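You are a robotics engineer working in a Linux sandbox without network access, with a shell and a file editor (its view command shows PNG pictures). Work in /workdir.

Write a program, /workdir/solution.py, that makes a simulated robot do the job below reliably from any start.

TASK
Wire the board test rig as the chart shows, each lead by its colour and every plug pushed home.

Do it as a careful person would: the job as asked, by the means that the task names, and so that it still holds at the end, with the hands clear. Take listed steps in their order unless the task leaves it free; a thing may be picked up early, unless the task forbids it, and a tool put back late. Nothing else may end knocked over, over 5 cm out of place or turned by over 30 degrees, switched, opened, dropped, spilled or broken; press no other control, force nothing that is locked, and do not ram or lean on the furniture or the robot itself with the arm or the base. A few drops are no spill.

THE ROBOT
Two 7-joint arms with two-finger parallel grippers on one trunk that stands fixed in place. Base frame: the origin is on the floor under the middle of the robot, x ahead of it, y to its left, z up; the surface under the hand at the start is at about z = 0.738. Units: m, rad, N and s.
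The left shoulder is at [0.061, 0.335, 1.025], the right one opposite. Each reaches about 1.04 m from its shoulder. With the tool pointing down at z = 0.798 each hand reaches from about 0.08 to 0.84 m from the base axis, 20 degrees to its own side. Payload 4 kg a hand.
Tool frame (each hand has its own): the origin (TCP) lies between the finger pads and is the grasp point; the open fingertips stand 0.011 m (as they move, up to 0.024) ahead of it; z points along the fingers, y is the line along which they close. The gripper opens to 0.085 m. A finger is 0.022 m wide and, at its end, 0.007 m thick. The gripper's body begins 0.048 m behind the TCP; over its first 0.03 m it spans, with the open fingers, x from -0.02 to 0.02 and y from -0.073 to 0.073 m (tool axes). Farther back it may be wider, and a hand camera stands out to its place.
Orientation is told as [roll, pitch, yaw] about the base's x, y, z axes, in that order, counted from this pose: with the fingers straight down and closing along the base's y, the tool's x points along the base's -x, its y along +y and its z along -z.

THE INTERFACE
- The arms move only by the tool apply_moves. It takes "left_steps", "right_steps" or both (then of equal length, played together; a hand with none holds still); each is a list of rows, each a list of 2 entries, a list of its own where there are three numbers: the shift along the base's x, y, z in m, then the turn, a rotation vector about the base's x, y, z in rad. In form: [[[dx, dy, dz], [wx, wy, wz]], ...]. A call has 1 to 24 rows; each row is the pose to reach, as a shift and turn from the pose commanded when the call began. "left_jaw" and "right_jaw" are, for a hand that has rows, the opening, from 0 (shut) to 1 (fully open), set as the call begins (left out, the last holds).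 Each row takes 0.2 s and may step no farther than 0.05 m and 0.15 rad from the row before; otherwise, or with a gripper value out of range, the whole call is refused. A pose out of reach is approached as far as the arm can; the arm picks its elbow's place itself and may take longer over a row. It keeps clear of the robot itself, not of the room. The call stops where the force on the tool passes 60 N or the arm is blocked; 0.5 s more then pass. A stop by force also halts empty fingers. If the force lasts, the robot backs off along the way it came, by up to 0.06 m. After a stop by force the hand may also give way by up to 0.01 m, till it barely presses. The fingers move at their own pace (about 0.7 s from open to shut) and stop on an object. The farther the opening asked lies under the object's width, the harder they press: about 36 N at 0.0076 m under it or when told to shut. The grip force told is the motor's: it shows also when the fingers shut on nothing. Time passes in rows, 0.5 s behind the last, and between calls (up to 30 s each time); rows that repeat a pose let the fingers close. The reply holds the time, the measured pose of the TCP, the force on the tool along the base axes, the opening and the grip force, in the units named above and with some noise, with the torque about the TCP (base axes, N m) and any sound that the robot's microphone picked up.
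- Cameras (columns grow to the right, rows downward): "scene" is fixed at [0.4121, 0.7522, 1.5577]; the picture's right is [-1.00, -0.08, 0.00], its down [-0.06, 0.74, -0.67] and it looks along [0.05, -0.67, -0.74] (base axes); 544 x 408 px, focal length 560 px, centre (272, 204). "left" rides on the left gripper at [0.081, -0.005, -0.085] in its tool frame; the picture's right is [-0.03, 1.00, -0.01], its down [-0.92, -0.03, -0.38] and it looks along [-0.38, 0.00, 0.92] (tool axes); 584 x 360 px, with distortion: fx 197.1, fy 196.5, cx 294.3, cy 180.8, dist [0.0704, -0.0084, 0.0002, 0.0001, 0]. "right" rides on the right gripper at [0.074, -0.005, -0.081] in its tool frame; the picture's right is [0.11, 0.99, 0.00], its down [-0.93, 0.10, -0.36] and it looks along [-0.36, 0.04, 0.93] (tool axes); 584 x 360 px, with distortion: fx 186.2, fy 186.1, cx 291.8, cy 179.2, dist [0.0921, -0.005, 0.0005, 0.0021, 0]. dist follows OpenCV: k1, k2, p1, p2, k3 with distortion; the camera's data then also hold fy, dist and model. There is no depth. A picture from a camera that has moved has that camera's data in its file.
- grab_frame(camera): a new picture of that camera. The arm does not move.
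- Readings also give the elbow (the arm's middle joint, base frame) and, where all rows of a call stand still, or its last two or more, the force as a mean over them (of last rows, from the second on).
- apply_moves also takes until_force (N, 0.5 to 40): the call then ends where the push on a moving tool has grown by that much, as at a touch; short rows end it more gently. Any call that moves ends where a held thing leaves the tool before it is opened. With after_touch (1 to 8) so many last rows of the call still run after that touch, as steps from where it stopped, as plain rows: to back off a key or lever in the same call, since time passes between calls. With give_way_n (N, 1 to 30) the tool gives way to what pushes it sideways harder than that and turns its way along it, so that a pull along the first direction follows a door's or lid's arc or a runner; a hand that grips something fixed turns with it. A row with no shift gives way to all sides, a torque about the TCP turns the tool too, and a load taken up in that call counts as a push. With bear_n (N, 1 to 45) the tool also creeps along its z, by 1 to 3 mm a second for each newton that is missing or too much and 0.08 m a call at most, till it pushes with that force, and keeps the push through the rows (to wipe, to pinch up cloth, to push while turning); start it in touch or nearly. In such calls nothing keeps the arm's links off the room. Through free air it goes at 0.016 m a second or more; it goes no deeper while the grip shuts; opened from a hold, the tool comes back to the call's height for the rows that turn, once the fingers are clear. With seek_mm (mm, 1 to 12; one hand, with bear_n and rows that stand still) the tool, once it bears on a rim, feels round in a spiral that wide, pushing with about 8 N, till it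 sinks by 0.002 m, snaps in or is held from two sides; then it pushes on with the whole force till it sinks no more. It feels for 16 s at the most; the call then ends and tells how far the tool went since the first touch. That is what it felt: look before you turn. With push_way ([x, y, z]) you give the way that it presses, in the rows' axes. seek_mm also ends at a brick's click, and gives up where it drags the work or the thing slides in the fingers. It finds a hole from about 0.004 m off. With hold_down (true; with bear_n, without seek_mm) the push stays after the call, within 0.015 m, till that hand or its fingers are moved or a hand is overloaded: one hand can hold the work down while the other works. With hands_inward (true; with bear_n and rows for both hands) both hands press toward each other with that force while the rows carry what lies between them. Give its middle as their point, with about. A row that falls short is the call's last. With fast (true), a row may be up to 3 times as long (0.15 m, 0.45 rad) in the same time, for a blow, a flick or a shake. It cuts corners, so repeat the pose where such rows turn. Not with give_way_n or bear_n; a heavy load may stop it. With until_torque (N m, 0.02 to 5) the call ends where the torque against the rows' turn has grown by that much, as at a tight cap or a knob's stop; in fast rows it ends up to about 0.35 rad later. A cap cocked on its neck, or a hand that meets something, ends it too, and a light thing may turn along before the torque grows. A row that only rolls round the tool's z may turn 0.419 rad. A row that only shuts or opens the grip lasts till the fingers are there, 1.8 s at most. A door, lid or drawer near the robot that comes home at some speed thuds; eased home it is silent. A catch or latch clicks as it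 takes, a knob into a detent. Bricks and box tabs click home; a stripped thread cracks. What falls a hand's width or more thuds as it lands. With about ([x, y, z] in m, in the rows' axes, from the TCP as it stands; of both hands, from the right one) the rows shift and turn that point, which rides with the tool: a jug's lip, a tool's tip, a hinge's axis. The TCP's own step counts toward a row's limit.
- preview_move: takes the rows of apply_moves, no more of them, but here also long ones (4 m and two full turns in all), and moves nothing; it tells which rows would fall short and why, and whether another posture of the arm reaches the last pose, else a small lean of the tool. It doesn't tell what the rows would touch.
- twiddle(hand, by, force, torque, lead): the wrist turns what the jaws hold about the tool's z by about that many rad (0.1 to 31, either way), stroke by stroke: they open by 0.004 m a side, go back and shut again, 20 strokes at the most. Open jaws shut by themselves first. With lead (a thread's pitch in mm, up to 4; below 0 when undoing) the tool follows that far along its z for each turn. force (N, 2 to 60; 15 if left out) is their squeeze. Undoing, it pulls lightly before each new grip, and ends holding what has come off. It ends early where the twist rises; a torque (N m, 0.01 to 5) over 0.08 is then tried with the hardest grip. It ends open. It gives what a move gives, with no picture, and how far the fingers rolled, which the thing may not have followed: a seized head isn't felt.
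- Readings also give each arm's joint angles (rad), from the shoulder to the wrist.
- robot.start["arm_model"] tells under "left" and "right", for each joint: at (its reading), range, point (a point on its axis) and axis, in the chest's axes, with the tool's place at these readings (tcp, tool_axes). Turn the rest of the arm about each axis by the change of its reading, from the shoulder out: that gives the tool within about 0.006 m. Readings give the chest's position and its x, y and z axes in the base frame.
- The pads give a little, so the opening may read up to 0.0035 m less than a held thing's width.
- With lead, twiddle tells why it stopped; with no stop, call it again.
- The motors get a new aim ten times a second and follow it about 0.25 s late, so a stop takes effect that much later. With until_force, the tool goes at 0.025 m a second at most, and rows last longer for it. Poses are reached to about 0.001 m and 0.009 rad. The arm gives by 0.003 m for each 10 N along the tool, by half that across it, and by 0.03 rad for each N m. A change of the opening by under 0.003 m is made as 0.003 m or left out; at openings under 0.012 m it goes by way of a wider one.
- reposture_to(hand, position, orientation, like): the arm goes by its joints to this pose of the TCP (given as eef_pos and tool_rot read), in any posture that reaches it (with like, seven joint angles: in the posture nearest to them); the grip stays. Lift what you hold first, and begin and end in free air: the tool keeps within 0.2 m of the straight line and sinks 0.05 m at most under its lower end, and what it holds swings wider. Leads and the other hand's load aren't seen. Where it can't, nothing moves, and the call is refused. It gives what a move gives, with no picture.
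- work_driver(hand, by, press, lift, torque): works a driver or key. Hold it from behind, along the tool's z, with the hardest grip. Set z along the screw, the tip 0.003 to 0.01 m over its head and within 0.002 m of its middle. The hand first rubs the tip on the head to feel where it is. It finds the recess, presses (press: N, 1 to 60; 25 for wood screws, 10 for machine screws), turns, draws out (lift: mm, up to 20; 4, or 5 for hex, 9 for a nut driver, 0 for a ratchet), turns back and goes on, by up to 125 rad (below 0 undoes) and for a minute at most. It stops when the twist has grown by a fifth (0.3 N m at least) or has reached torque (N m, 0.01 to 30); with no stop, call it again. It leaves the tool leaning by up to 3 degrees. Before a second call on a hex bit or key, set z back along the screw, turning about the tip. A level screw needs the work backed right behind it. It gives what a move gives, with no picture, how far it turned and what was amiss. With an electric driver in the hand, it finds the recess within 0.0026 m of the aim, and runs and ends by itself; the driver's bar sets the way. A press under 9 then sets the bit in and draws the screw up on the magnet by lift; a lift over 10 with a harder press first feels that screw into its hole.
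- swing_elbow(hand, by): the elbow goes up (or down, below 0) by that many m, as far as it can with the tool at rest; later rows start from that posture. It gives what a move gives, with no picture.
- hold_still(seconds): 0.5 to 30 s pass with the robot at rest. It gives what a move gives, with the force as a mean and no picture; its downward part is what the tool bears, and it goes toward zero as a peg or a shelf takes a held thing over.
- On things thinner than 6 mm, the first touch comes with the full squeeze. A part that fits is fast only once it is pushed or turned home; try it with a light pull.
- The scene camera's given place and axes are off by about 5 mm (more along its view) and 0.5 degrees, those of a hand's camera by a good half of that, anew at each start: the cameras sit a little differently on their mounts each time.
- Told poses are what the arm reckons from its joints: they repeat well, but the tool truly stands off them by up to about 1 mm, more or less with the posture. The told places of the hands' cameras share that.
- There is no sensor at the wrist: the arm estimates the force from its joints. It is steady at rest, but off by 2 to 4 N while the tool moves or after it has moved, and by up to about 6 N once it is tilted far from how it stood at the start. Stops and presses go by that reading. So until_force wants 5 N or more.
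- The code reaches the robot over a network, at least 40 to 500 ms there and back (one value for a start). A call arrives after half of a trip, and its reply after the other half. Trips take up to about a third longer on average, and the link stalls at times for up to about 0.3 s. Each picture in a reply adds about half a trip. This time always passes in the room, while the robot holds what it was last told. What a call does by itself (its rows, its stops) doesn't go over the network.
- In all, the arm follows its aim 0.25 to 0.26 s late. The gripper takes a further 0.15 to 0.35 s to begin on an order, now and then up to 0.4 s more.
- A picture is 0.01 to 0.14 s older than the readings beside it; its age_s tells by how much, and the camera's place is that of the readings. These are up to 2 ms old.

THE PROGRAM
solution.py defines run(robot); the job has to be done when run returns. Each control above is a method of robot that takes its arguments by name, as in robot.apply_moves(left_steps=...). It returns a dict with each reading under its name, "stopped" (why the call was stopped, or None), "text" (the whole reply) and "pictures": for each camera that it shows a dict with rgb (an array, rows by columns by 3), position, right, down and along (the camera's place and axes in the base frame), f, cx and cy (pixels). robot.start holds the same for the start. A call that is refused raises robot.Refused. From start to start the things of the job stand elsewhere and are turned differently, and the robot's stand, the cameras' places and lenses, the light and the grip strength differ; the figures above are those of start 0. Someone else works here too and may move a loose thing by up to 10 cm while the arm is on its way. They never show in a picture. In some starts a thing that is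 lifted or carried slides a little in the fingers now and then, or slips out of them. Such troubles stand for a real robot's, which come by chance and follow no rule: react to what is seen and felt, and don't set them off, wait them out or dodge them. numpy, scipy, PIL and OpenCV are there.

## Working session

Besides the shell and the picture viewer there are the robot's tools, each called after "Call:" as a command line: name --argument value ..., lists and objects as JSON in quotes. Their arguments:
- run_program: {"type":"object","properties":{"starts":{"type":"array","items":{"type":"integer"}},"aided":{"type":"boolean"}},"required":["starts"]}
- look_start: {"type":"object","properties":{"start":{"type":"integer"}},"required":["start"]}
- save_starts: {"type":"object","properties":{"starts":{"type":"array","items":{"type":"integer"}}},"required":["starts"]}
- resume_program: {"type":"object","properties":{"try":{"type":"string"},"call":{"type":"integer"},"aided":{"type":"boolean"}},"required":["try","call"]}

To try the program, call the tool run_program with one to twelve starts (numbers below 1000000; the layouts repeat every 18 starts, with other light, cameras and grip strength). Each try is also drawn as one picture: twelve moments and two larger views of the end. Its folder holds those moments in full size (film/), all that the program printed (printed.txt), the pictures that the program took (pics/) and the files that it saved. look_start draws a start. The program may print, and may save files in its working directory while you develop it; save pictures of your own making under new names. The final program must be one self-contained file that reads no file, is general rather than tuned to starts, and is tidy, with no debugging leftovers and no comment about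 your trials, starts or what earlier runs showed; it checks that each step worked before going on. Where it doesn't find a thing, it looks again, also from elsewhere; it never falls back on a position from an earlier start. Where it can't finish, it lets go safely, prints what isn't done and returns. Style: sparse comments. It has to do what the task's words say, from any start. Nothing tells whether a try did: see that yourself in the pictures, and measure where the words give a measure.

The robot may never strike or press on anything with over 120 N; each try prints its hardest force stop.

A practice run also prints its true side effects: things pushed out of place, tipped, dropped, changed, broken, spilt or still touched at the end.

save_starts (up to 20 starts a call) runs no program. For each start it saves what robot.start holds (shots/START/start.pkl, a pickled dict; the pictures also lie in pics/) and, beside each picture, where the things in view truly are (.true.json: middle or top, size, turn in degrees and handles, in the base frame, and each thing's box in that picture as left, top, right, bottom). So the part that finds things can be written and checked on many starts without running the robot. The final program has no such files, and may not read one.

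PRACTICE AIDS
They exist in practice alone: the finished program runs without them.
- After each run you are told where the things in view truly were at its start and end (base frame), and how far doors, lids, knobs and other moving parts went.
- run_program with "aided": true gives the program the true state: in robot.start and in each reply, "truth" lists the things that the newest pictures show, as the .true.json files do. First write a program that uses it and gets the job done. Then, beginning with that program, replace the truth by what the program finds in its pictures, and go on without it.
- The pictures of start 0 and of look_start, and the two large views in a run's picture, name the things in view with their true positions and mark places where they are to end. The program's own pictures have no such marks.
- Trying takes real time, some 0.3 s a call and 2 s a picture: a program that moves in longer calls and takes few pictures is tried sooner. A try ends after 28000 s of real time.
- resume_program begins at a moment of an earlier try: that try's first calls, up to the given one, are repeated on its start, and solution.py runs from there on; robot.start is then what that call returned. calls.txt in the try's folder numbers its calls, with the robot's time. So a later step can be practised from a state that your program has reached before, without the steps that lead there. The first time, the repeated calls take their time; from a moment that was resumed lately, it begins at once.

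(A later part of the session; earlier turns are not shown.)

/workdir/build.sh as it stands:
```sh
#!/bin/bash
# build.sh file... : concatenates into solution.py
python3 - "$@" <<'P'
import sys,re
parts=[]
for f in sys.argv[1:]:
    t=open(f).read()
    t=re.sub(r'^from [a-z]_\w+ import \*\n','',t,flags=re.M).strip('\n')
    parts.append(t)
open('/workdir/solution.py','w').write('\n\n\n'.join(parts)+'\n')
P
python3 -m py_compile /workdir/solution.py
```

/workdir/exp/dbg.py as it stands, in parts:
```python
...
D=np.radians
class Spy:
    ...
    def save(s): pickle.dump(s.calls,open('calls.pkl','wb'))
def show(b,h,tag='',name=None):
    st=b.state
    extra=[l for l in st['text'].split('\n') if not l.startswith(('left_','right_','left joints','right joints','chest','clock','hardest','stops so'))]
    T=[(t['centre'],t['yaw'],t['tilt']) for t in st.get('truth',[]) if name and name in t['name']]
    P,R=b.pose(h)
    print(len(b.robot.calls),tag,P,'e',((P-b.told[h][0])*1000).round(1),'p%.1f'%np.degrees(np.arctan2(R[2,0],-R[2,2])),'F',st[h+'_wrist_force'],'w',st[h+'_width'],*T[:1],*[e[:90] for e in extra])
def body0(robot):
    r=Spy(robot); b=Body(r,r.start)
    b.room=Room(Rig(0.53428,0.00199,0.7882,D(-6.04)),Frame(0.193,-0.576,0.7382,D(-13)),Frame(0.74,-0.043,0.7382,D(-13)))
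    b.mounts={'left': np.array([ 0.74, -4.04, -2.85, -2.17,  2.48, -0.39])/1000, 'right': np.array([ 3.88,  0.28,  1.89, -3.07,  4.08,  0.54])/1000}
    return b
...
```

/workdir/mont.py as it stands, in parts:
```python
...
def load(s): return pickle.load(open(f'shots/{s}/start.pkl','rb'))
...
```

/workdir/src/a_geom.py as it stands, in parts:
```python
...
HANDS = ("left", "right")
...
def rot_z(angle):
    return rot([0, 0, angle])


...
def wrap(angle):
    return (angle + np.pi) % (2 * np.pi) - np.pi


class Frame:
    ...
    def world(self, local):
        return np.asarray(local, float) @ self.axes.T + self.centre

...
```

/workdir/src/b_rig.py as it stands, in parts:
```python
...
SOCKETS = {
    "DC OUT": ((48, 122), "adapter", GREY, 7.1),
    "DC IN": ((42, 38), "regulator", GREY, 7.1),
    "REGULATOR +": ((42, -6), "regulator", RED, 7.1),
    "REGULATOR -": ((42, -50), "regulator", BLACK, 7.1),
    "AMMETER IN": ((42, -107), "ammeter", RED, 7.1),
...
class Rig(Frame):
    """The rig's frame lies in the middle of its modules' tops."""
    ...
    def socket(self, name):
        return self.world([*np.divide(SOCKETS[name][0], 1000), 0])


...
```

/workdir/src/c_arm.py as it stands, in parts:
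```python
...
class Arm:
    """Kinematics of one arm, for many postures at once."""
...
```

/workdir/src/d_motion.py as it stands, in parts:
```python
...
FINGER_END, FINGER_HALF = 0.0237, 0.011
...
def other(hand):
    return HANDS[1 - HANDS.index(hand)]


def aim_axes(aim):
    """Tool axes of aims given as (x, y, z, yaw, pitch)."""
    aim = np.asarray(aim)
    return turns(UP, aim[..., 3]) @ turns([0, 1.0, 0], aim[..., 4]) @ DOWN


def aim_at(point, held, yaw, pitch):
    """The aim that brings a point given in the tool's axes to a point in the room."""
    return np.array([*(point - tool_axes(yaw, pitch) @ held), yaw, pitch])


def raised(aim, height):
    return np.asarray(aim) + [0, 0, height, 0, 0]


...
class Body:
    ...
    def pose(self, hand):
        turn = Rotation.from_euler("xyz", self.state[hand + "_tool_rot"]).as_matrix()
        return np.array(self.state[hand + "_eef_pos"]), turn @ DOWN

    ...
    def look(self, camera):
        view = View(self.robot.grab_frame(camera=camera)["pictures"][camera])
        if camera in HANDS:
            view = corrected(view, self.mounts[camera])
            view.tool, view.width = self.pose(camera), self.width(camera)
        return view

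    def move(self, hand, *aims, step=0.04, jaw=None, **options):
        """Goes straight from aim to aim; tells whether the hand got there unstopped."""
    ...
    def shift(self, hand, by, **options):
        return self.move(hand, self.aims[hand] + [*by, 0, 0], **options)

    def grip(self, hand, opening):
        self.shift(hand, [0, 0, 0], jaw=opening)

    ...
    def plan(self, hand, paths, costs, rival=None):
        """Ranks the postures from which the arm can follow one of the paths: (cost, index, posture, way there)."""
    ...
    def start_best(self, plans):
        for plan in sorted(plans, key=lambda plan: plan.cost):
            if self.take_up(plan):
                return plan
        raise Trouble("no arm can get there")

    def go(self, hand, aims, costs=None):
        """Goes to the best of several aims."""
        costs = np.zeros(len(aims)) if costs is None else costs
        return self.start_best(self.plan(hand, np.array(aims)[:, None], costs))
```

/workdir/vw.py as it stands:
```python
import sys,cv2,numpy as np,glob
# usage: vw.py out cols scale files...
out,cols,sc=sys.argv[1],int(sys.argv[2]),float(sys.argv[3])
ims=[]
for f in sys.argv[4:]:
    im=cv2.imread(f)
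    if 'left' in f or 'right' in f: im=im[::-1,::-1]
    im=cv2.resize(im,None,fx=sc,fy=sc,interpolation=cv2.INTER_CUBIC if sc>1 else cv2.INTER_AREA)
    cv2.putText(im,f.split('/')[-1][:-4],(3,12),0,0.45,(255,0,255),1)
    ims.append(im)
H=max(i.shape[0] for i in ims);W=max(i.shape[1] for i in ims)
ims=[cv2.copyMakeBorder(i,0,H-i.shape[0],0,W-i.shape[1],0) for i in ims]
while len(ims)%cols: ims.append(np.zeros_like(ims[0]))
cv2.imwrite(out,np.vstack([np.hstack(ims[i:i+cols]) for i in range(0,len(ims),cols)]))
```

View /workdir/tmp/a.png

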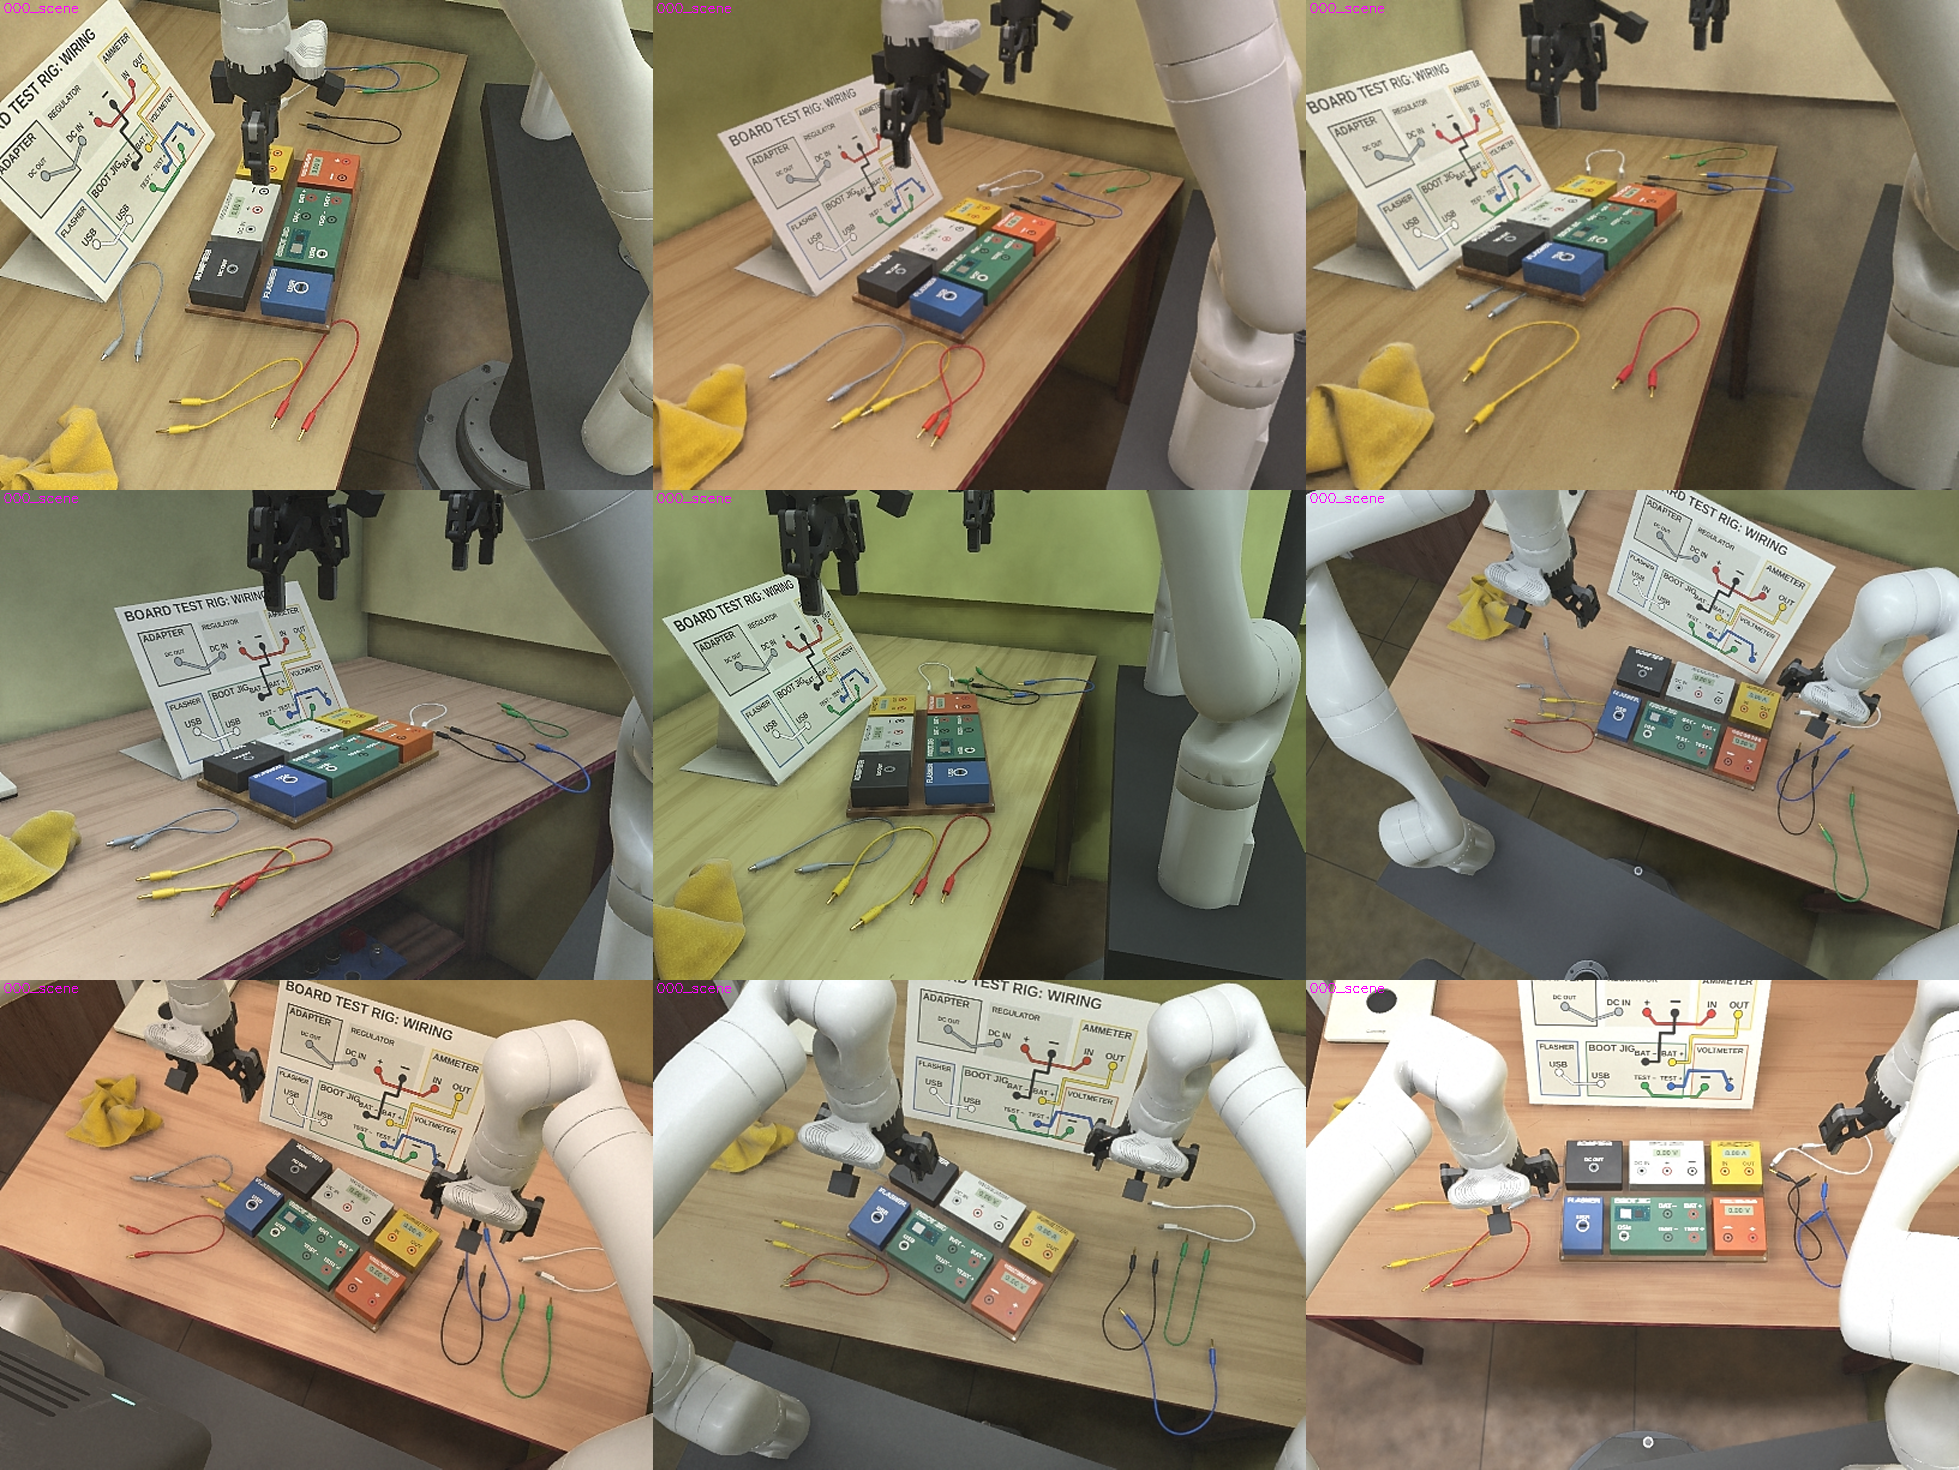

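View /workdir/runs/015_start0/film.png

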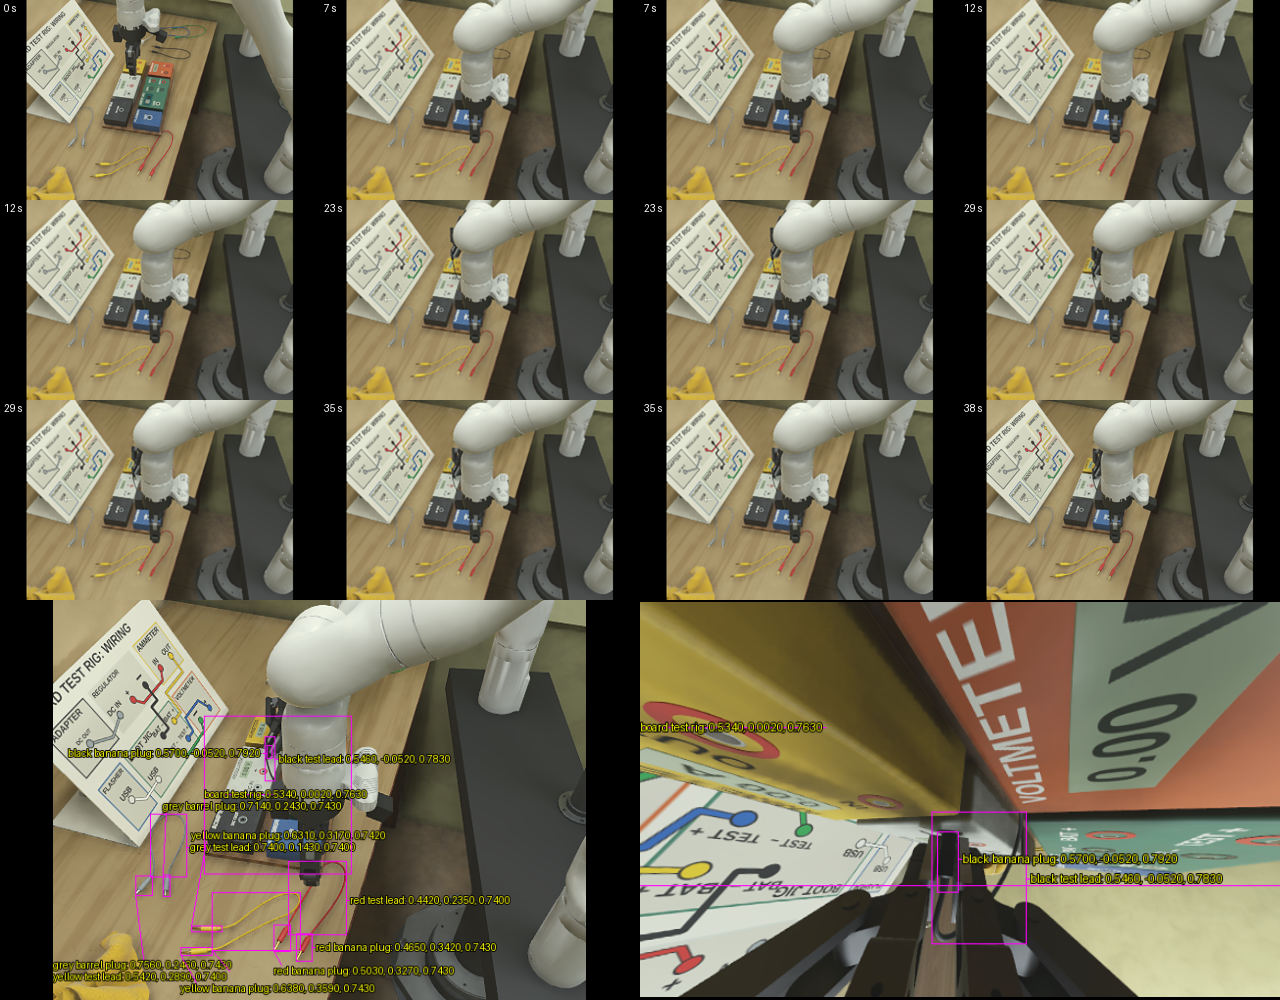

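```bash
cd /workdir
cat > t8.py <<'E'
from dev import *
R=pickle.load(open('rigs.pkl','rb'))
print([n[:8] for n in SOCKETS])
for s in range(18):
    st=pickle.load(open(f'shots/{s}/start.pkl','rb'))
    r=R[s]; rig=Rig(*r) if not isinstance(r,Rig) else r
    for h in HANDS:
        a=Arm(st['arm_model'][h],st['chest position'])
        print(s,h[0],np.array([np.linalg.norm(rig.socket(n)+[0,0,0.035+abs(a.hand)]-a.shoulder) for n in SOCKETS]).round(2), rig.centre.round(2) if h=='left' else round(np.degrees(rig.yaw)))
print(a.upper+a.fore,a.hand)
E
python3 t8.py
```

```text
['DC OUT', 'DC IN', 'REGULATO', 'REGULATO', 'AMMETER ', 'AMMETER ', 'FLASHER ', 'JIG USB', 'BAT -', 'BAT +', 'TEST -', 'TEST +', 'VOLTMETE', 'VOLTMETE']
0 l [0.59 0.61 0.63 0.65 0.68 0.71 0.48 0.49 0.56 0.59 0.53 0.55 0.59 0.62] [ 0.54 -0.    0.79]
0 r [0.71 0.65 0.62 0.59 0.56 0.54 0.65 0.59 0.56 0.53 0.53 0.5  0.46 0.44] -6
1 l [0.54 0.56 0.57 0.59 0.62 0.64 0.44 0.44 0.5  0.52 0.46 0.49 0.52 0.55] [0.5  0.07 0.79]
1 r [0.73 0.66 0.63 0.6  0.57 0.54 0.69 0.62 0.58 0.55 0.56 0.52 0.48 0.45] -7
2 l [0.61 0.63 0.65 0.67 0.7  0.73 0.51 0.51 0.58 0.61 0.55 0.57 0.61 0.63] [0.59 0.05 0.79]
2 r [0.78 0.72 0.69 0.67 0.64 0.63 0.71 0.65 0.63 0.6  0.6  0.57 0.54 0.52] -1
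3 l [0.67 0.69 0.7  0.72 0.74 0.77 0.56 0.57 0.63 0.65 0.59 0.61 0.64 0.67] [0.63 0.02 0.79]
3 r [0.8  0.74 0.71 0.69 0.66 0.64 0.74 0.67 0.65 0.62 0.62 0.59 0.56 0.54] -6
4 l [0.47 0.51 0.54 0.57 0.61 0.65 0.37 0.41 0.49 0.52 0.46 0.5  0.55 0.58] [0.49 0.09 0.78]
4 r [0.71 0.67 0.65 0.63 0.61 0.6  0.64 0.58 0.57 0.56 0.54 0.52 0.5  0.48] 16
5 l [0.52 0.55 0.58 0.6  0.64 0.67 0.42 0.44 0.52 0.55 0.49 0.52 0.56 0.6 ] [0.52 0.06 0.79]
5 r [0.72 0.67 0.65 0.62 0.6  0.59 0.66 0.59 0.58 0.56 0.55 0.52 0.49 0.47] 8
6 l [0.54 0.55 0.56 0.58 0.61 0.63 0.43 0.43 0.49 0.51 0.45 0.47 0.5  0.53] [0.48 0.04 0.78]
6 r [0.7  0.62 0.59 0.56 0.51 0.49 0.66 0.59 0.54 0.51 0.52 0.49 0.44 0.4 ] -14
7 l [0.49 0.49 0.49 0.5  0.52 0.54 0.39 0.37 0.42 0.43 0.38 0.39 0.41 0.43] [0.45 0.15 0.8 ]
7 r [0.77 0.69 0.65 0.61 0.56 0.53 0.74 0.67 0.62 0.58 0.6  0.56 0.51 0.47] -15
8 l [0.69 0.72 0.74 0.76 0.8  0.82 0.59 0.6  0.67 0.7  0.64 0.67 0.7  0.73] [ 0.58 -0.12  0.78]
8 r [0.68 0.63 0.61 0.59 0.57 0.55 0.61 0.55 0.54 0.52 0.51 0.48 0.46 0.44] -10
9 l [0.66 0.65 0.66 0.66 0.68 0.69 0.56 0.54 0.58 0.59 0.54 0.55 0.56 0.58] [ 0.51 -0.07  0.79]
9 r [0.66 0.59 0.55 0.51 0.46 0.43 0.64 0.57 0.51 0.47 0.5  0.46 0.41 0.37] -35
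10 l [0.53 0.55 0.56 0.58 0.61 0.64 0.42 0.43 0.49 0.52 0.46 0.48 0.52 0.55] [0.51 0.09 0.78]
10 r [0.75 0.68 0.65 0.63 0.59 0.57 0.7  0.63 0.6  0.57 0.57 0.54 0.5  0.47] -2
11 l [0.53 0.53 0.54 0.55 0.57 0.59 0.43 0.41 0.47 0.48 0.43 0.44 0.47 0.49] [0.46 0.05 0.78]
11 r [0.69 0.61 0.57 0.54 0.49 0.46 0.67 0.6  0.54 0.5  0.53 0.48 0.43 0.4 ] -21
12 l [0.55 0.57 0.58 0.59 0.62 0.64 0.45 0.44 0.51 0.52 0.47 0.49 0.52 0.54] [0.47 0.01 0.79]
12 r [0.67 0.6  0.56 0.53 0.49 0.46 0.64 0.57 0.52 0.48 0.5  0.46 0.42 0.38] -18
13 l [0.53 0.55 0.57 0.59 0.62 0.65 0.42 0.43 0.5  0.52 0.47 0.49 0.53 0.56] [0.52 0.1  0.8 ]
13 r [0.76 0.7  0.68 0.65 0.62 0.6  0.71 0.64 0.62 0.59 0.59 0.56 0.52 0.5 ] 2
14 l [0.63 0.63 0.64 0.65 0.67 0.69 0.52 0.51 0.56 0.58 0.52 0.54 0.56 0.58] [0.6  0.11 0.78]
14 r [0.83 0.77 0.74 0.71 0.67 0.64 0.78 0.71 0.68 0.65 0.65 0.62 0.58 0.55] -8
15 l [0.6  0.64 0.67 0.69 0.73 0.76 0.5  0.53 0.61 0.64 0.58 0.61 0.65 0.68] [ 0.57 -0.01  0.79]
15 r [0.72 0.67 0.65 0.64 0.62 0.61 0.64 0.59 0.58 0.56 0.55 0.53 0.5  0.49] 6
16 l [0.56 0.61 0.64 0.67 0.71 0.75 0.47 0.5  0.59 0.62 0.56 0.6  0.64 0.68] [0.59 0.06 0.8 ]
16 r [0.75 0.72 0.71 0.7  0.69 0.69 0.67 0.62 0.63 0.62 0.59 0.58 0.57 0.57] 21
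17 l [0.45 0.47 0.49 0.52 0.55 0.58 0.34 0.36 0.43 0.46 0.4  0.43 0.47 0.5 ] [0.44 0.1  0.79]
17 r [0.71 0.64 0.61 0.59 0.55 0.53 0.66 0.59 0.56 0.53 0.53 0.5  0.46 0.43] 3
0.7352014281612278 0.3094999800304956
```

```bash
cd /workdir; cat > exp/e3.py <<'E'
def pick(b,h,c,head,pin,half,name,meet,share=0.009):
    rig=b.room.rig; a=rot_z(D(head))[:,0]; yaw=D(head+180)
    nose=np.array(c)+a*(half-pin)
    held=np.array([share-FINGER_HALF,0,FINGER_END-(nose[2]-rig.table-0.0007)])
    p=aim_at(nose,held,yaw,0); my=D(90 if h=='right' else 270)
    paths=[]
    for k in (0,1):
        t=wrap(my-yaw); t-=k*np.copysign(2*np.pi,t)
        paths.append([raised(p,0.08),p,raised(p,0.15),aim_at(meet,held,yaw+t,D(-45))])
    plans=b.plan(h,paths,np.zeros(2)); print([(round(p.cost,2),p.index,p.way is None) for p in plans[:3]])
    p=b.start_best(plans).path
    b.look(h)
    b.move(h,raised(p[1],0.015),jaw=0.028); b.move(h,p[1],step=0.005); b.grip(h,0); show(b,h,'grip',name)
    b.move(h,*p[2:]); show(b,h,'meet',name)
    return p[-1][3]
def take(b,g,meet,my,name,lean=0,out=0.011):
    h=other(g); held=np.array([0,0,FINGER_END+out])
    at=aim_at(meet,held,my,D(45+lean)); pre=aim_at(meet,held+[0,0,0.09],my,D(45+lean))
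    b.go(h,[pre]); b.grip(h,0.03); b.look(h); b.look(g)
    b.move(h,aim_at(meet,held+[0,0,0.02],my,D(45+lean)),step=0.02); show(b,h,'near',name)
    b.move(h,at,step=0.005); show(b,h,'at',name); b.look(h); b.look(g)
    b.grip(h,0); show(b,h,'take',name); show(b,g,'giver',name)
    b.grip(g,0.03); show(b,h,'free',name)
    b.shift(g,-0.04*b.pose(g)[1][:,2]); show(b,h,'away',name); b.look(h); b.look(g)
    return held
def run(robot):
    b=body0(robot); N='black ban'
    b.go('left',[[0.45,0.2,1.0,D(90),D(45)]])
    meet=np.array([0.47,-0.12,0.97])
    my=pick(b,'right',[0.517,-0.289,0.7428],-14,0.017,0.0215,N,meet)
    held=take(b,'right',meet,my,N)
    b.shift('right',[0,-0.12,0.02])
    h='left'; ins=aim_at(b.room.rig.socket('REGULATOR -'),held+[0,0,0.017],my,0)
    b.go(h,[raised(ins,0.05)]); b.move(h,raised(ins,0.004),step=0.02); show(b,h,'hover',N); b.look(h); print(b.room.rig.socket('REGULATOR -'))
    b.robot.save()
E
./build.sh src/[a-d]_*.py exp/dbg.py exp/e3.py
```

```text
(no output)
```

Call:
run_program --starts '[0]' --aided true

```text
start 0: the program ran to its end; ended at 42 s after 25 calls; force stops 0; side effects: rig black lead a is still touched; picture: runs/016_start0/film.png
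truly, at the start (base frame, m): grey test lead middle [0.74, 0.143, 0.74]; grey barrel plug middle [0.714, 0.243, 0.743], turned 8.0 degrees; grey barrel plug middle [0.756, 0.246, 0.743], turned -24.0 degrees; red test lead middle [0.442, 0.235, 0.74]; red banana plug middle [0.465, 0.342, 0.743], turned -21.0 degrees; red banana plug middle [0.503, 0.327, 0.743], turned 159.0 degrees; yellow test lead middle [0.542, 0.289, 0.74]; yellow banana plug middle [0.638, 0.359, 0.743], turned 102.0 degrees; yellow banana plug middle [0.631, 0.317, 0.742], turned -90.0 degrees; black test lead middle [0.407, -0.288, 0.74]; black banana plug middle [0.517, -0.289, 0.743], turned -104.0 degrees; black banana plug middle [0.506, -0.328, 0.743], turned 76.0 degrees; blue test lead middle [0.412, -0.465, 0.744]; blue banana plug middle [0.486, -0.409, 0.743], turned -60.0 degrees; blue banana plug middle [0.541, -0.472, 0.743], turned 140.0 degrees; green test lead middle [0.319, -0.481, 0.74]
truly, at the end (base frame, m): grey test lead middle [0.74, 0.143, 0.74]; grey barrel plug middle [0.714, 0.243, 0.743], turned 8.0 degrees; grey barrel plug middle [0.756, 0.246, 0.743], turned -24.0 degrees; red test lead middle [0.442, 0.235, 0.74]; red banana plug middle [0.465, 0.342, 0.743], turned -21.0 degrees; red banana plug middle [0.503, 0.327, 0.743], turned 159.0 degrees; yellow test lead middle [0.542, 0.289, 0.74]; yellow banana plug middle [0.638, 0.359, 0.743], turned 102.0 degrees; yellow banana plug middle [0.631, 0.317, 0.742], turned -90.0 degrees; black test lead middle [0.499, -0.067, 0.811]; black banana plug middle [0.57, -0.052, 0.813], turned 91.0 degrees; black banana plug middle [0.471, -0.207, 0.754], turned 37.0 degrees; blue test lead middle [0.412, -0.465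, 0.744]; blue banana plug middle [0.486, -0.409, 0.743], turned -60.0 degrees; blue banana plug middle [0.541, -0.472, 0.743], turned 140.0 degrees; green test lead middle [0.319, -0.481, 0.74]
[(np.float64(0.3), np.int64(0), False), (np.float64(0.98), np.int64(0), True), (np.float64(1.04), np.int64(0), True)]
7 grip [ 0.5235 -0.2903  0.7624] e [ 0.2  0.3 -0.2] p0.1 F [-0.4, 1.2, 0.5] w 0.0095 ([0.517, -0.289, 0.743], -94.0, 90)
8 meet [ 0.47   -0.1352  0.982 ] e [ 0.   0.2 -0.6] p-44.9 F [-0.1, -1.4, -0.9] w 0.0095 ([0.47, -0.117, 0.973], 91.0, 45)
13 near [ 0.4696 -0.0816  1.0082] e [-0.4 -0.3 -0.5] p45.0 F [0.2, 0.8, 0.9] w 0.0304 ([0.47, -0.117, 0.973], 91.0, 45)
14 at [ 0.4696 -0.0953  0.9943] e [-0.4  0.2 -0.2] p45.0 F [0.1, 1.2, 1.0] w 0.0304 ([0.47, -0.117, 0.973], 91.0, 45)
17 take [ 0.47   -0.095   0.9945] e [ 0.   0.5 -0. ] p45.0 F [0.9, 1.0, 1.2] w 0.0095 ([0.47, -0.117, 0.973], 91.0, 45)
17 giver [ 0.47   -0.1351  0.9822] e [ 0.   0.3 -0.4] p-44.8 F [-0.3, -0.9, -0.9] w 0.0095 ([0.47, -0.117, 0.973], 91.0, 45)
18 free [ 0.4697 -0.0951  0.9945] e [-0.3  0.4 -0. ] p45.0 F [0.5, 1.1, 0.8] w 0.0095 ([0.47, -0.117, 0.973], 91.0, 45)
19 away [ 0.4699 -0.0948  0.9944] e [-0.1  0.7 -0.1] p45.0 F [1.1, 0.9, 0.6] w 0.0095 ([0.47, -0.116, 0.973], 91.0, 45)
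24 hover [ 0.5703 -0.052   0.8445] e [-0.5  0.2  0.6] p0.0 F [-0.3, 0.7, 0.4] w 0.0095 ([0.57, -0.052, 0.814], 91.0, 1)
[ 0.5708 -0.0522  0.7882]
```

```bash
cd /workdir; ls runs/016_start0/pics/*.png; python3 vw.py tmp/a.png 2 1.4 $(ls runs/016_start0/pics/*.png | grep -v 000_)
```

```text
runs/016_start0/pics/000_left.png
runs/016_start0/pics/000_right.png
runs/016_start0/pics/000_scene.png
runs/016_start0/pics/005_right.png
runs/016_start0/pics/014_left.png
runs/016_start0/pics/015_right.png
runs/016_start0/pics/019_left.png
runs/016_start0/pics/020_right.png
runs/016_start0/pics/025_left.png
runs/016_start0/pics/026_right.png
runs/016_start0/pics/031_left.png
```

View /workdir/tmp/a.png

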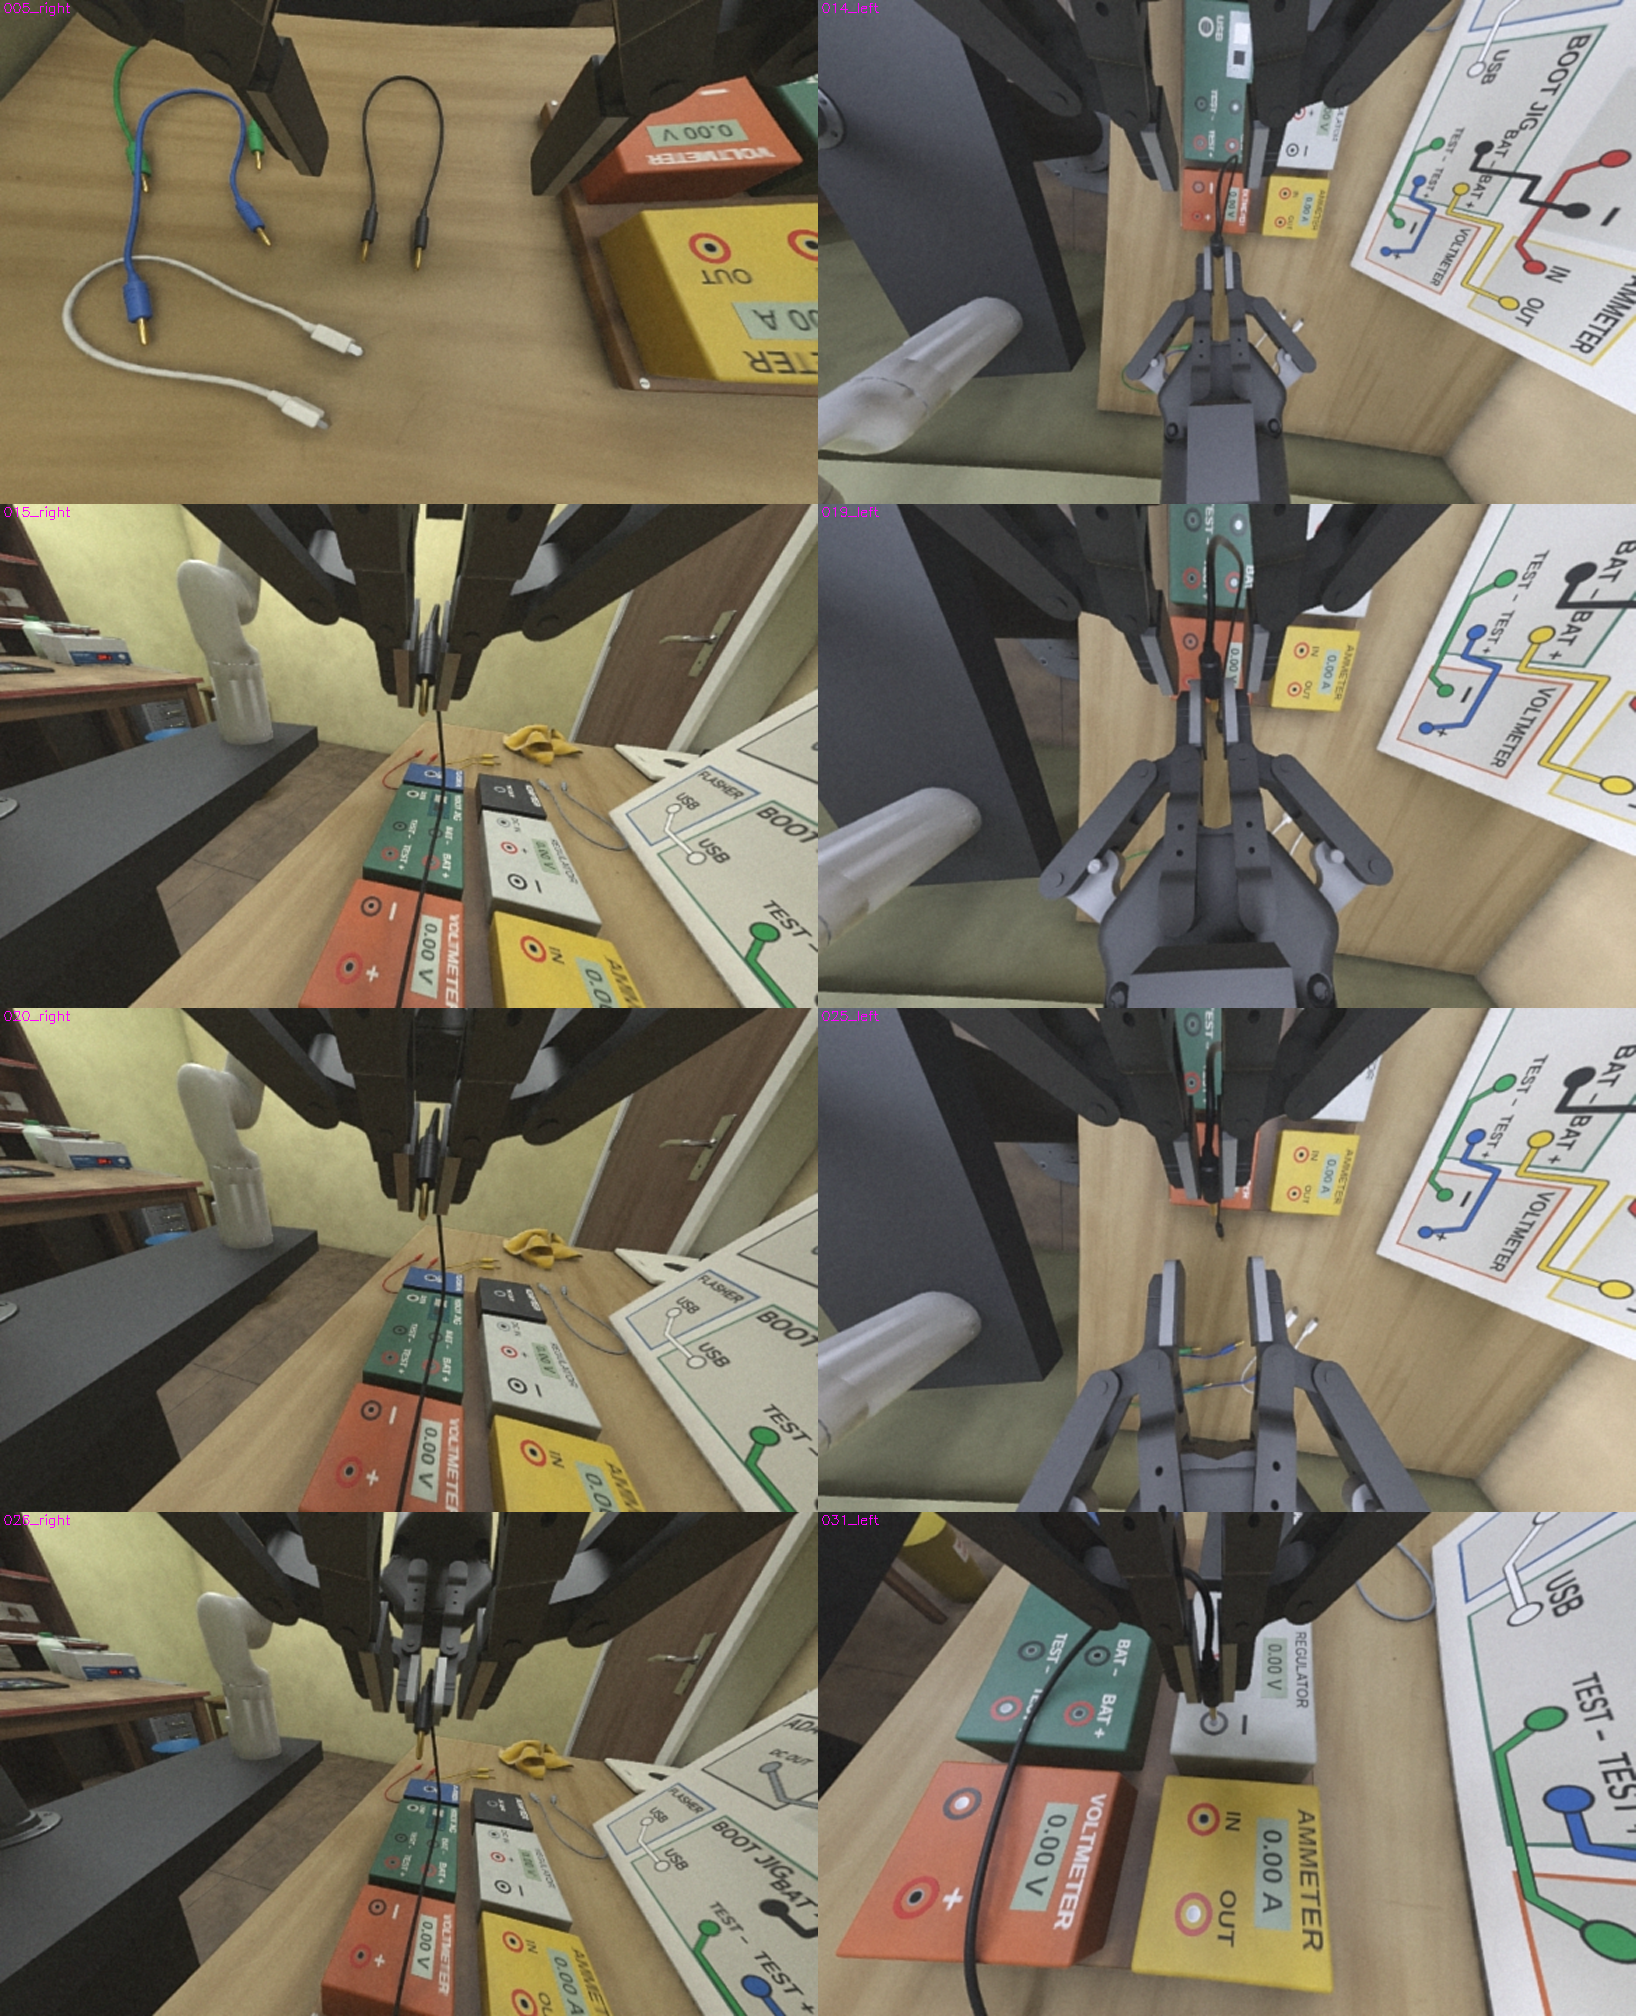

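```bash
cd /workdir
tail -3 runs/016_start0/calls.txt
sed -n '1,/^def run/p' exp/e3.py | head -n -1 > exp/ho.py
cat > exp/e4.py <<'E'
def run(robot):
    b=body0(robot); N='black ban'; h='left'
    held=np.array([0,0,FINGER_END+0.011+0.017])
    ins=aim_at(b.room.rig.socket('REGULATOR -'),held,D(90),0)
    b.aims[h]=raised(ins,0.004); b.told[h]=(b.aims[h][:3],aim_axes(ins))
    for dx,dy in ((0,1),(0,-1),(0,2),(0,-2),(0,3),(0,-3),(2,0),(-2,0),(0,6),(0,12)):
        o=ins+[dx/1000,dy/1000,0,0,0]; print('offset',dx,dy)
        b.move(h,raised(o,0.004)); b.move(h,raised(o,-0.006),step=0.002,until_force=7); show(b,h,'down',N)
        b.move(h,raised(o,0.004),step=0.004)
    show(b,h,'up',N)
    o=ins+[0,0.003,0,0,0]
    b.move(h,raised(o,0.001)); t=b.state['clock']
    b.move(h,*[b.aims[h]]*3,bear_n=30,seek_mm=4); show(b,h,'seek',N); print(b.state['text'],b.state['clock']-t)
    b.look(h)
    b.robot.save()
E
./build.sh src/[a-d]_*.py exp/dbg.py exp/e4.py
```

```text
23 39.7 s apply_moves
24 41.1 s apply_moves
25 41.4 s grab_frame
```

Call:
resume_program --try "016_start0" --call 25 --aided true

```text
start 0: the program ran to its end; ended at 92 s after 33 calls; force stops 0; side effects: rig black lead a is still touched; picture: runs/017_start0/film.png
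truly, at the start (base frame, m): grey test lead middle [0.74, 0.143, 0.74]; grey barrel plug middle [0.714, 0.243, 0.743], turned 8.0 degrees; grey barrel plug middle [0.756, 0.246, 0.743], turned -24.0 degrees; red test lead middle [0.442, 0.235, 0.74]; red banana plug middle [0.465, 0.342, 0.743], turned -21.0 degrees; red banana plug middle [0.503, 0.327, 0.743], turned 159.0 degrees; yellow test lead middle [0.542, 0.289, 0.74]; yellow banana plug middle [0.638, 0.359, 0.743], turned 102.0 degrees; yellow banana plug middle [0.631, 0.317, 0.742], turned -90.0 degrees; black test lead middle [0.407, -0.288, 0.74]; black banana plug middle [0.517, -0.289, 0.743], turned -104.0 degrees; black banana plug middle [0.506, -0.328, 0.743], turned 76.0 degrees; blue test lead middle [0.412, -0.465, 0.744]; blue banana plug middle [0.486, -0.409, 0.743], turned -60.0 degrees; blue banana plug middle [0.541, -0.472, 0.743], turned 140.0 degrees; green test lead middle [0.319, -0.481, 0.74]
truly, at the end (base frame, m): grey test lead middle [0.74, 0.143, 0.74]; grey barrel plug middle [0.714, 0.243, 0.743], turned 8.0 degrees; grey barrel plug middle [0.756, 0.246, 0.743], turned -24.0 degrees; red test lead middle [0.442, 0.235, 0.74]; red banana plug middle [0.465, 0.342, 0.743], turned -21.0 degrees; red banana plug middle [0.503, 0.327, 0.743], turned 159.0 degrees; yellow test lead middle [0.542, 0.289, 0.74]; yellow banana plug middle [0.638, 0.359, 0.743], turned 102.0 degrees; yellow banana plug middle [0.631, 0.317, 0.742], turned -90.0 degrees; black test lead middle [0.496, -0.067, 0.804]; black banana plug middle [0.571, -0.052, 0.792], turned 91.0 degrees; black banana plug middle [0.471, -0.207, 0.754], turned 55.0 degrees; blue test lead middle [0.412, -0.465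, 0.744]; blue banana plug middle [0.486, -0.409, 0.743], turned -60.0 degrees; blue banana plug middle [0.541, -0.472, 0.743], turned 140.0 degrees; green test lead middle [0.319, -0.481, 0.74]
 F [1.3, 1.0, 1.3] w 0.0095 ([0.571, -0.056, 0.809], 91.0, 2) stopped in row 6 (left hand): the force on the tool changed by as much as was asked; the c
offset 2 0
20 down [ 0.5722 -0.052   0.8392] e [0. 0. 0.] p-0.1 F [0.4, 1.6, 0.7] w 0.0095 ([0.572, -0.052, 0.809], 91.0, 2) stopped in row 6 (left hand): the force on the tool changed by as much as was asked; the c
offset -2 0
23 down [ 0.5688 -0.0521  0.8396] e [0. 0. 0.] p0.0 F [0.9, 0.5, 0.2] w 0.0095 ([0.569, -0.053, 0.809], 91.0, 2) stopped in row 6 (left hand): the force on the tool changed by as much as was asked; the c
offset 0 6
26 down [ 0.5705 -0.0465  0.8394] e [0. 0. 0.] p0.0 F [-0.2, 0.5, 0.9] w 0.0095 ([0.571, -0.047, 0.809], 91.0, 2) stopped in row 6 (left hand): the force on the tool changed by as much as was asked; the c
offset 0 12
29 down [ 0.571  -0.0396  0.8393] e [0. 0. 0.] p0.0 F [1.2, 0.3, 0.8] w 0.0095 ([0.571, -0.04, 0.809], 91.0, 2) stopped in row 6 (left hand): the force on the tool changed by as much as was asked; the c
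30 up [ 0.5712 -0.0406  0.8439] e [ 0.4 -0.4  0. ] p0.0 F [1.0, 1.5, -1.3] w 0.0095 ([0.571, -0.041, 0.814], 91.0, 2)
32 seek [ 0.5707 -0.0522  0.8222] e [0. 0. 0.] p-0.1 F [0.9, -0.5, 1.1] w 0.0095 ([0.571, -0.052, 0.792], 91.0, 1) the left tool went since the first touch: [0.0001, -0.0015, -0.0115] heard: snap stopped in row 3 (left hand): it sank and bears again, or is held from two sides; the comm
clock: 91.7
left_eef_pos: [0.5707, -0.0522, 0.8222]
left_tool_rot: [0.0, -0.002, 1.569]
left_wrist_force: [0.9, -0.5, 1.1]
left_mean force: [-0.75, 0.46, 9.16]
left_wrist_torque: [-0.22, -0.01, -0.07]
left_width: 0.0095
left_grasp_force: 36.0
left_joint angles: [0.635, 0.984, -0.012, 1.0, 0.012, 1.159, 0.925]
left_elbow: [0.345, 0.1259, 1.2579]
right_eef_pos: [0.4704, -0.2837, 1.0311]
right_tool_rot: [0.002, -0.782, 1.574]
right_wrist_force: [-0.6, -0.7, 0.7]
right_mean force: [-0.97, -1.04, 0.31]
right_wrist_torque: [0.22, -0.15, -0.25]
right_width: 0.0304
right_grasp_force: 0.1
right_joint angles: [-0.052, 0.449, 0.501, 1.684, -0.845, 1.595, -0.789]
right_elbow: [0.2449, -0.3459, 1.4031]
left joints allow a turn about the tool's z of: [2.443, -4.363]
the left tool went since the first touch: [0.0001, -0.0015, -0.0115]
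chest position: [0.0001, -0.0001, 1.0249]
chest axes: [[1.0, 0.0, 0.0], [0.0, 1.0, 0.0], [0.0, 0.0, 1.0]]
heard: snap
stopped in row 3 (left hand): it sank and bears again, or is held from two sides; the commanded pose is now the measured one 4.5
```

```bash
cd /workdir; head -24 runs/017_start0/printed.txt
```

```text
offset 0 1
2 down [ 0.5704 -0.0517  0.8355] e [-0.4 -0.5  1.6] p0.2 F [-0.5, -1.1, 2.4] w 0.0095 ([0.57, -0.052, 0.805], 91.0, 1)
offset 0 -1
5 down [ 0.5706 -0.0523  0.8385] e [0. 0. 0.] p-0.1 F [0.0, 0.8, 1.1] w 0.0095 ([0.571, -0.053, 0.808], 91.0, 2) stopped in row 6 (left hand): the force on the tool changed by as much as was asked; the c
offset 0 2
8 down [ 0.5707 -0.0513  0.8353] e [-0.1 -1.1  1.4] p0.0 F [0.3, 0.6, 2.7] w 0.0095 ([0.571, -0.052, 0.805], 91.0, 2)
offset 0 -2
11 down [ 0.571  -0.0548  0.8395] e [0. 0. 0.] p0.0 F [0.9, 0.9, 1.2] w 0.0095 ([0.571, -0.055, 0.809], 91.0, 2) stopped in row 6 (left hand): the force on the tool changed by as much as was asked; the c
offset 0 3
14 down [ 0.5708 -0.0492  0.8395] e [0. 0. 0.] p0.0 F [0.4, 0.9, 0.5] w 0.0095 ([0.571, -0.05, 0.809], 91.0, 2) stopped in row 6 (left hand): the force on the tool changed by as much as was asked; the c
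offset 0 -3
17 down [ 0.5712 -0.0555  0.8394] e [0. 0. 0.] p0.0 F [1.3, 1.0, 1.3] w 0.0095 ([0.571, -0.056, 0.809], 91.0, 2) stopped in row 6 (left hand): the force on the tool changed by as much as was asked; the c
offset 2 0
20 down [ 0.5722 -0.052   0.8392] e [0. 0. 0.] p-0.1 F [0.4, 1.6, 0.7] w 0.0095 ([0.572, -0.052, 0.809], 91.0, 2) stopped in row 6 (left hand): the force on the tool changed by as much as was asked; the c
offset -2 0
23 down [ 0.5688 -0.0521  0.8396] e [0. 0. 0.] p0.0 F [0.9, 0.5, 0.2] w 0.0095 ([0.569, -0.053, 0.809], 91.0, 2) stopped in row 6 (left hand): the force on the tool changed by as much as was asked; the c
offset 0 6
26 down [ 0.5705 -0.0465  0.8394] e [0. 0. 0.] p0.0 F [-0.2, 0.5, 0.9] w 0.0095 ([0.571, -0.047, 0.809], 91.0, 2) stopped in row 6 (left hand): the force on the tool changed by as much as was asked; the c
offset 0 12
29 down [ 0.571  -0.0396  0.8393] e [0. 0. 0.] p0.0 F [1.2, 0.3, 0.8] w 0.0095 ([0.571, -0.04, 0.809], 91.0, 2) stopped in row 6 (left hand): the force on the tool changed by as much as was asked; the c
30 up [ 0.5712 -0.0406  0.8439] e [ 0.4 -0.4  0. ] p0.0 F [1.0, 1.5, -1.3] w 0.0095 ([0.571, -0.041, 0.814], 91.0, 2)
32 seek [ 0.5707 -0.0522  0.8222] e [0. 0. 0.] p-0.1 F [0.9, -0.5, 1.1] w 0.0095 ([0.571, -0.052, 0.792], 91.0, 1) the left tool went since the first touch: [0.0001, -0.0015, -0.0115] heard: snap stopped in row 3 (left hand): it sank and bears again, or is held from two sides; the comm
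clock: 91.7
left_eef_pos: [0.5707, -0.0522, 0.8222]
```

```bash
cd /workdir
cat > exp/e4.py <<'E'
def run(robot):
    b=body0(robot); N='white wide'; rig=b.room.rig
    b.go('left',[[0.45,0.2,1.0,D(90),D(45)]])
    meet=np.array([0.47,-0.12,1.17])
    my=pick(b,'right',[0.579,-0.350,0.746],63,0.009,0.0165,N,meet,0.008)
    held=take(b,'right',meet,my,N,out=0.010)
    b.shift('right',[0,-0.12,0.02])
    h='left'; b.look('scene')
    p=rig.world([-0.06,0.30,0]); 
    b.move(h,aim_at([p[0],p[1],1.17],held,my,0)); b.look('scene')
    b.move(h,aim_at([p[0],p[1],1.0],held,my,0)); b.look('scene')
    for yaw in (90,270,90):
        ins=aim_at(rig.socket('FLASHER USB'),held+[0,0,0.009],rig.yaw+D(yaw),0)
        b.move(h,raised(ins,0.04)); b.move(h,raised(ins,0.002),step=0.02); show(b,h,'hover',N); b.look(h); print(rig.socket('FLASHER USB'))
        t=b.state['clock']
        b.move(h,*[b.aims[h]]*3,bear_n=30,seek_mm=4); show(b,h,'seek',N); print(b.state['clock']-t); b.look(h)
        b.shift(h,[0,0,0.02],step=0.002,until_force=40); show(b,h,'pull',N)
    b.robot.save()
E
./build.sh src/[a-d]_*.py exp/dbg.py exp/ho.py exp/e4.py
```

```text
(no output)
```

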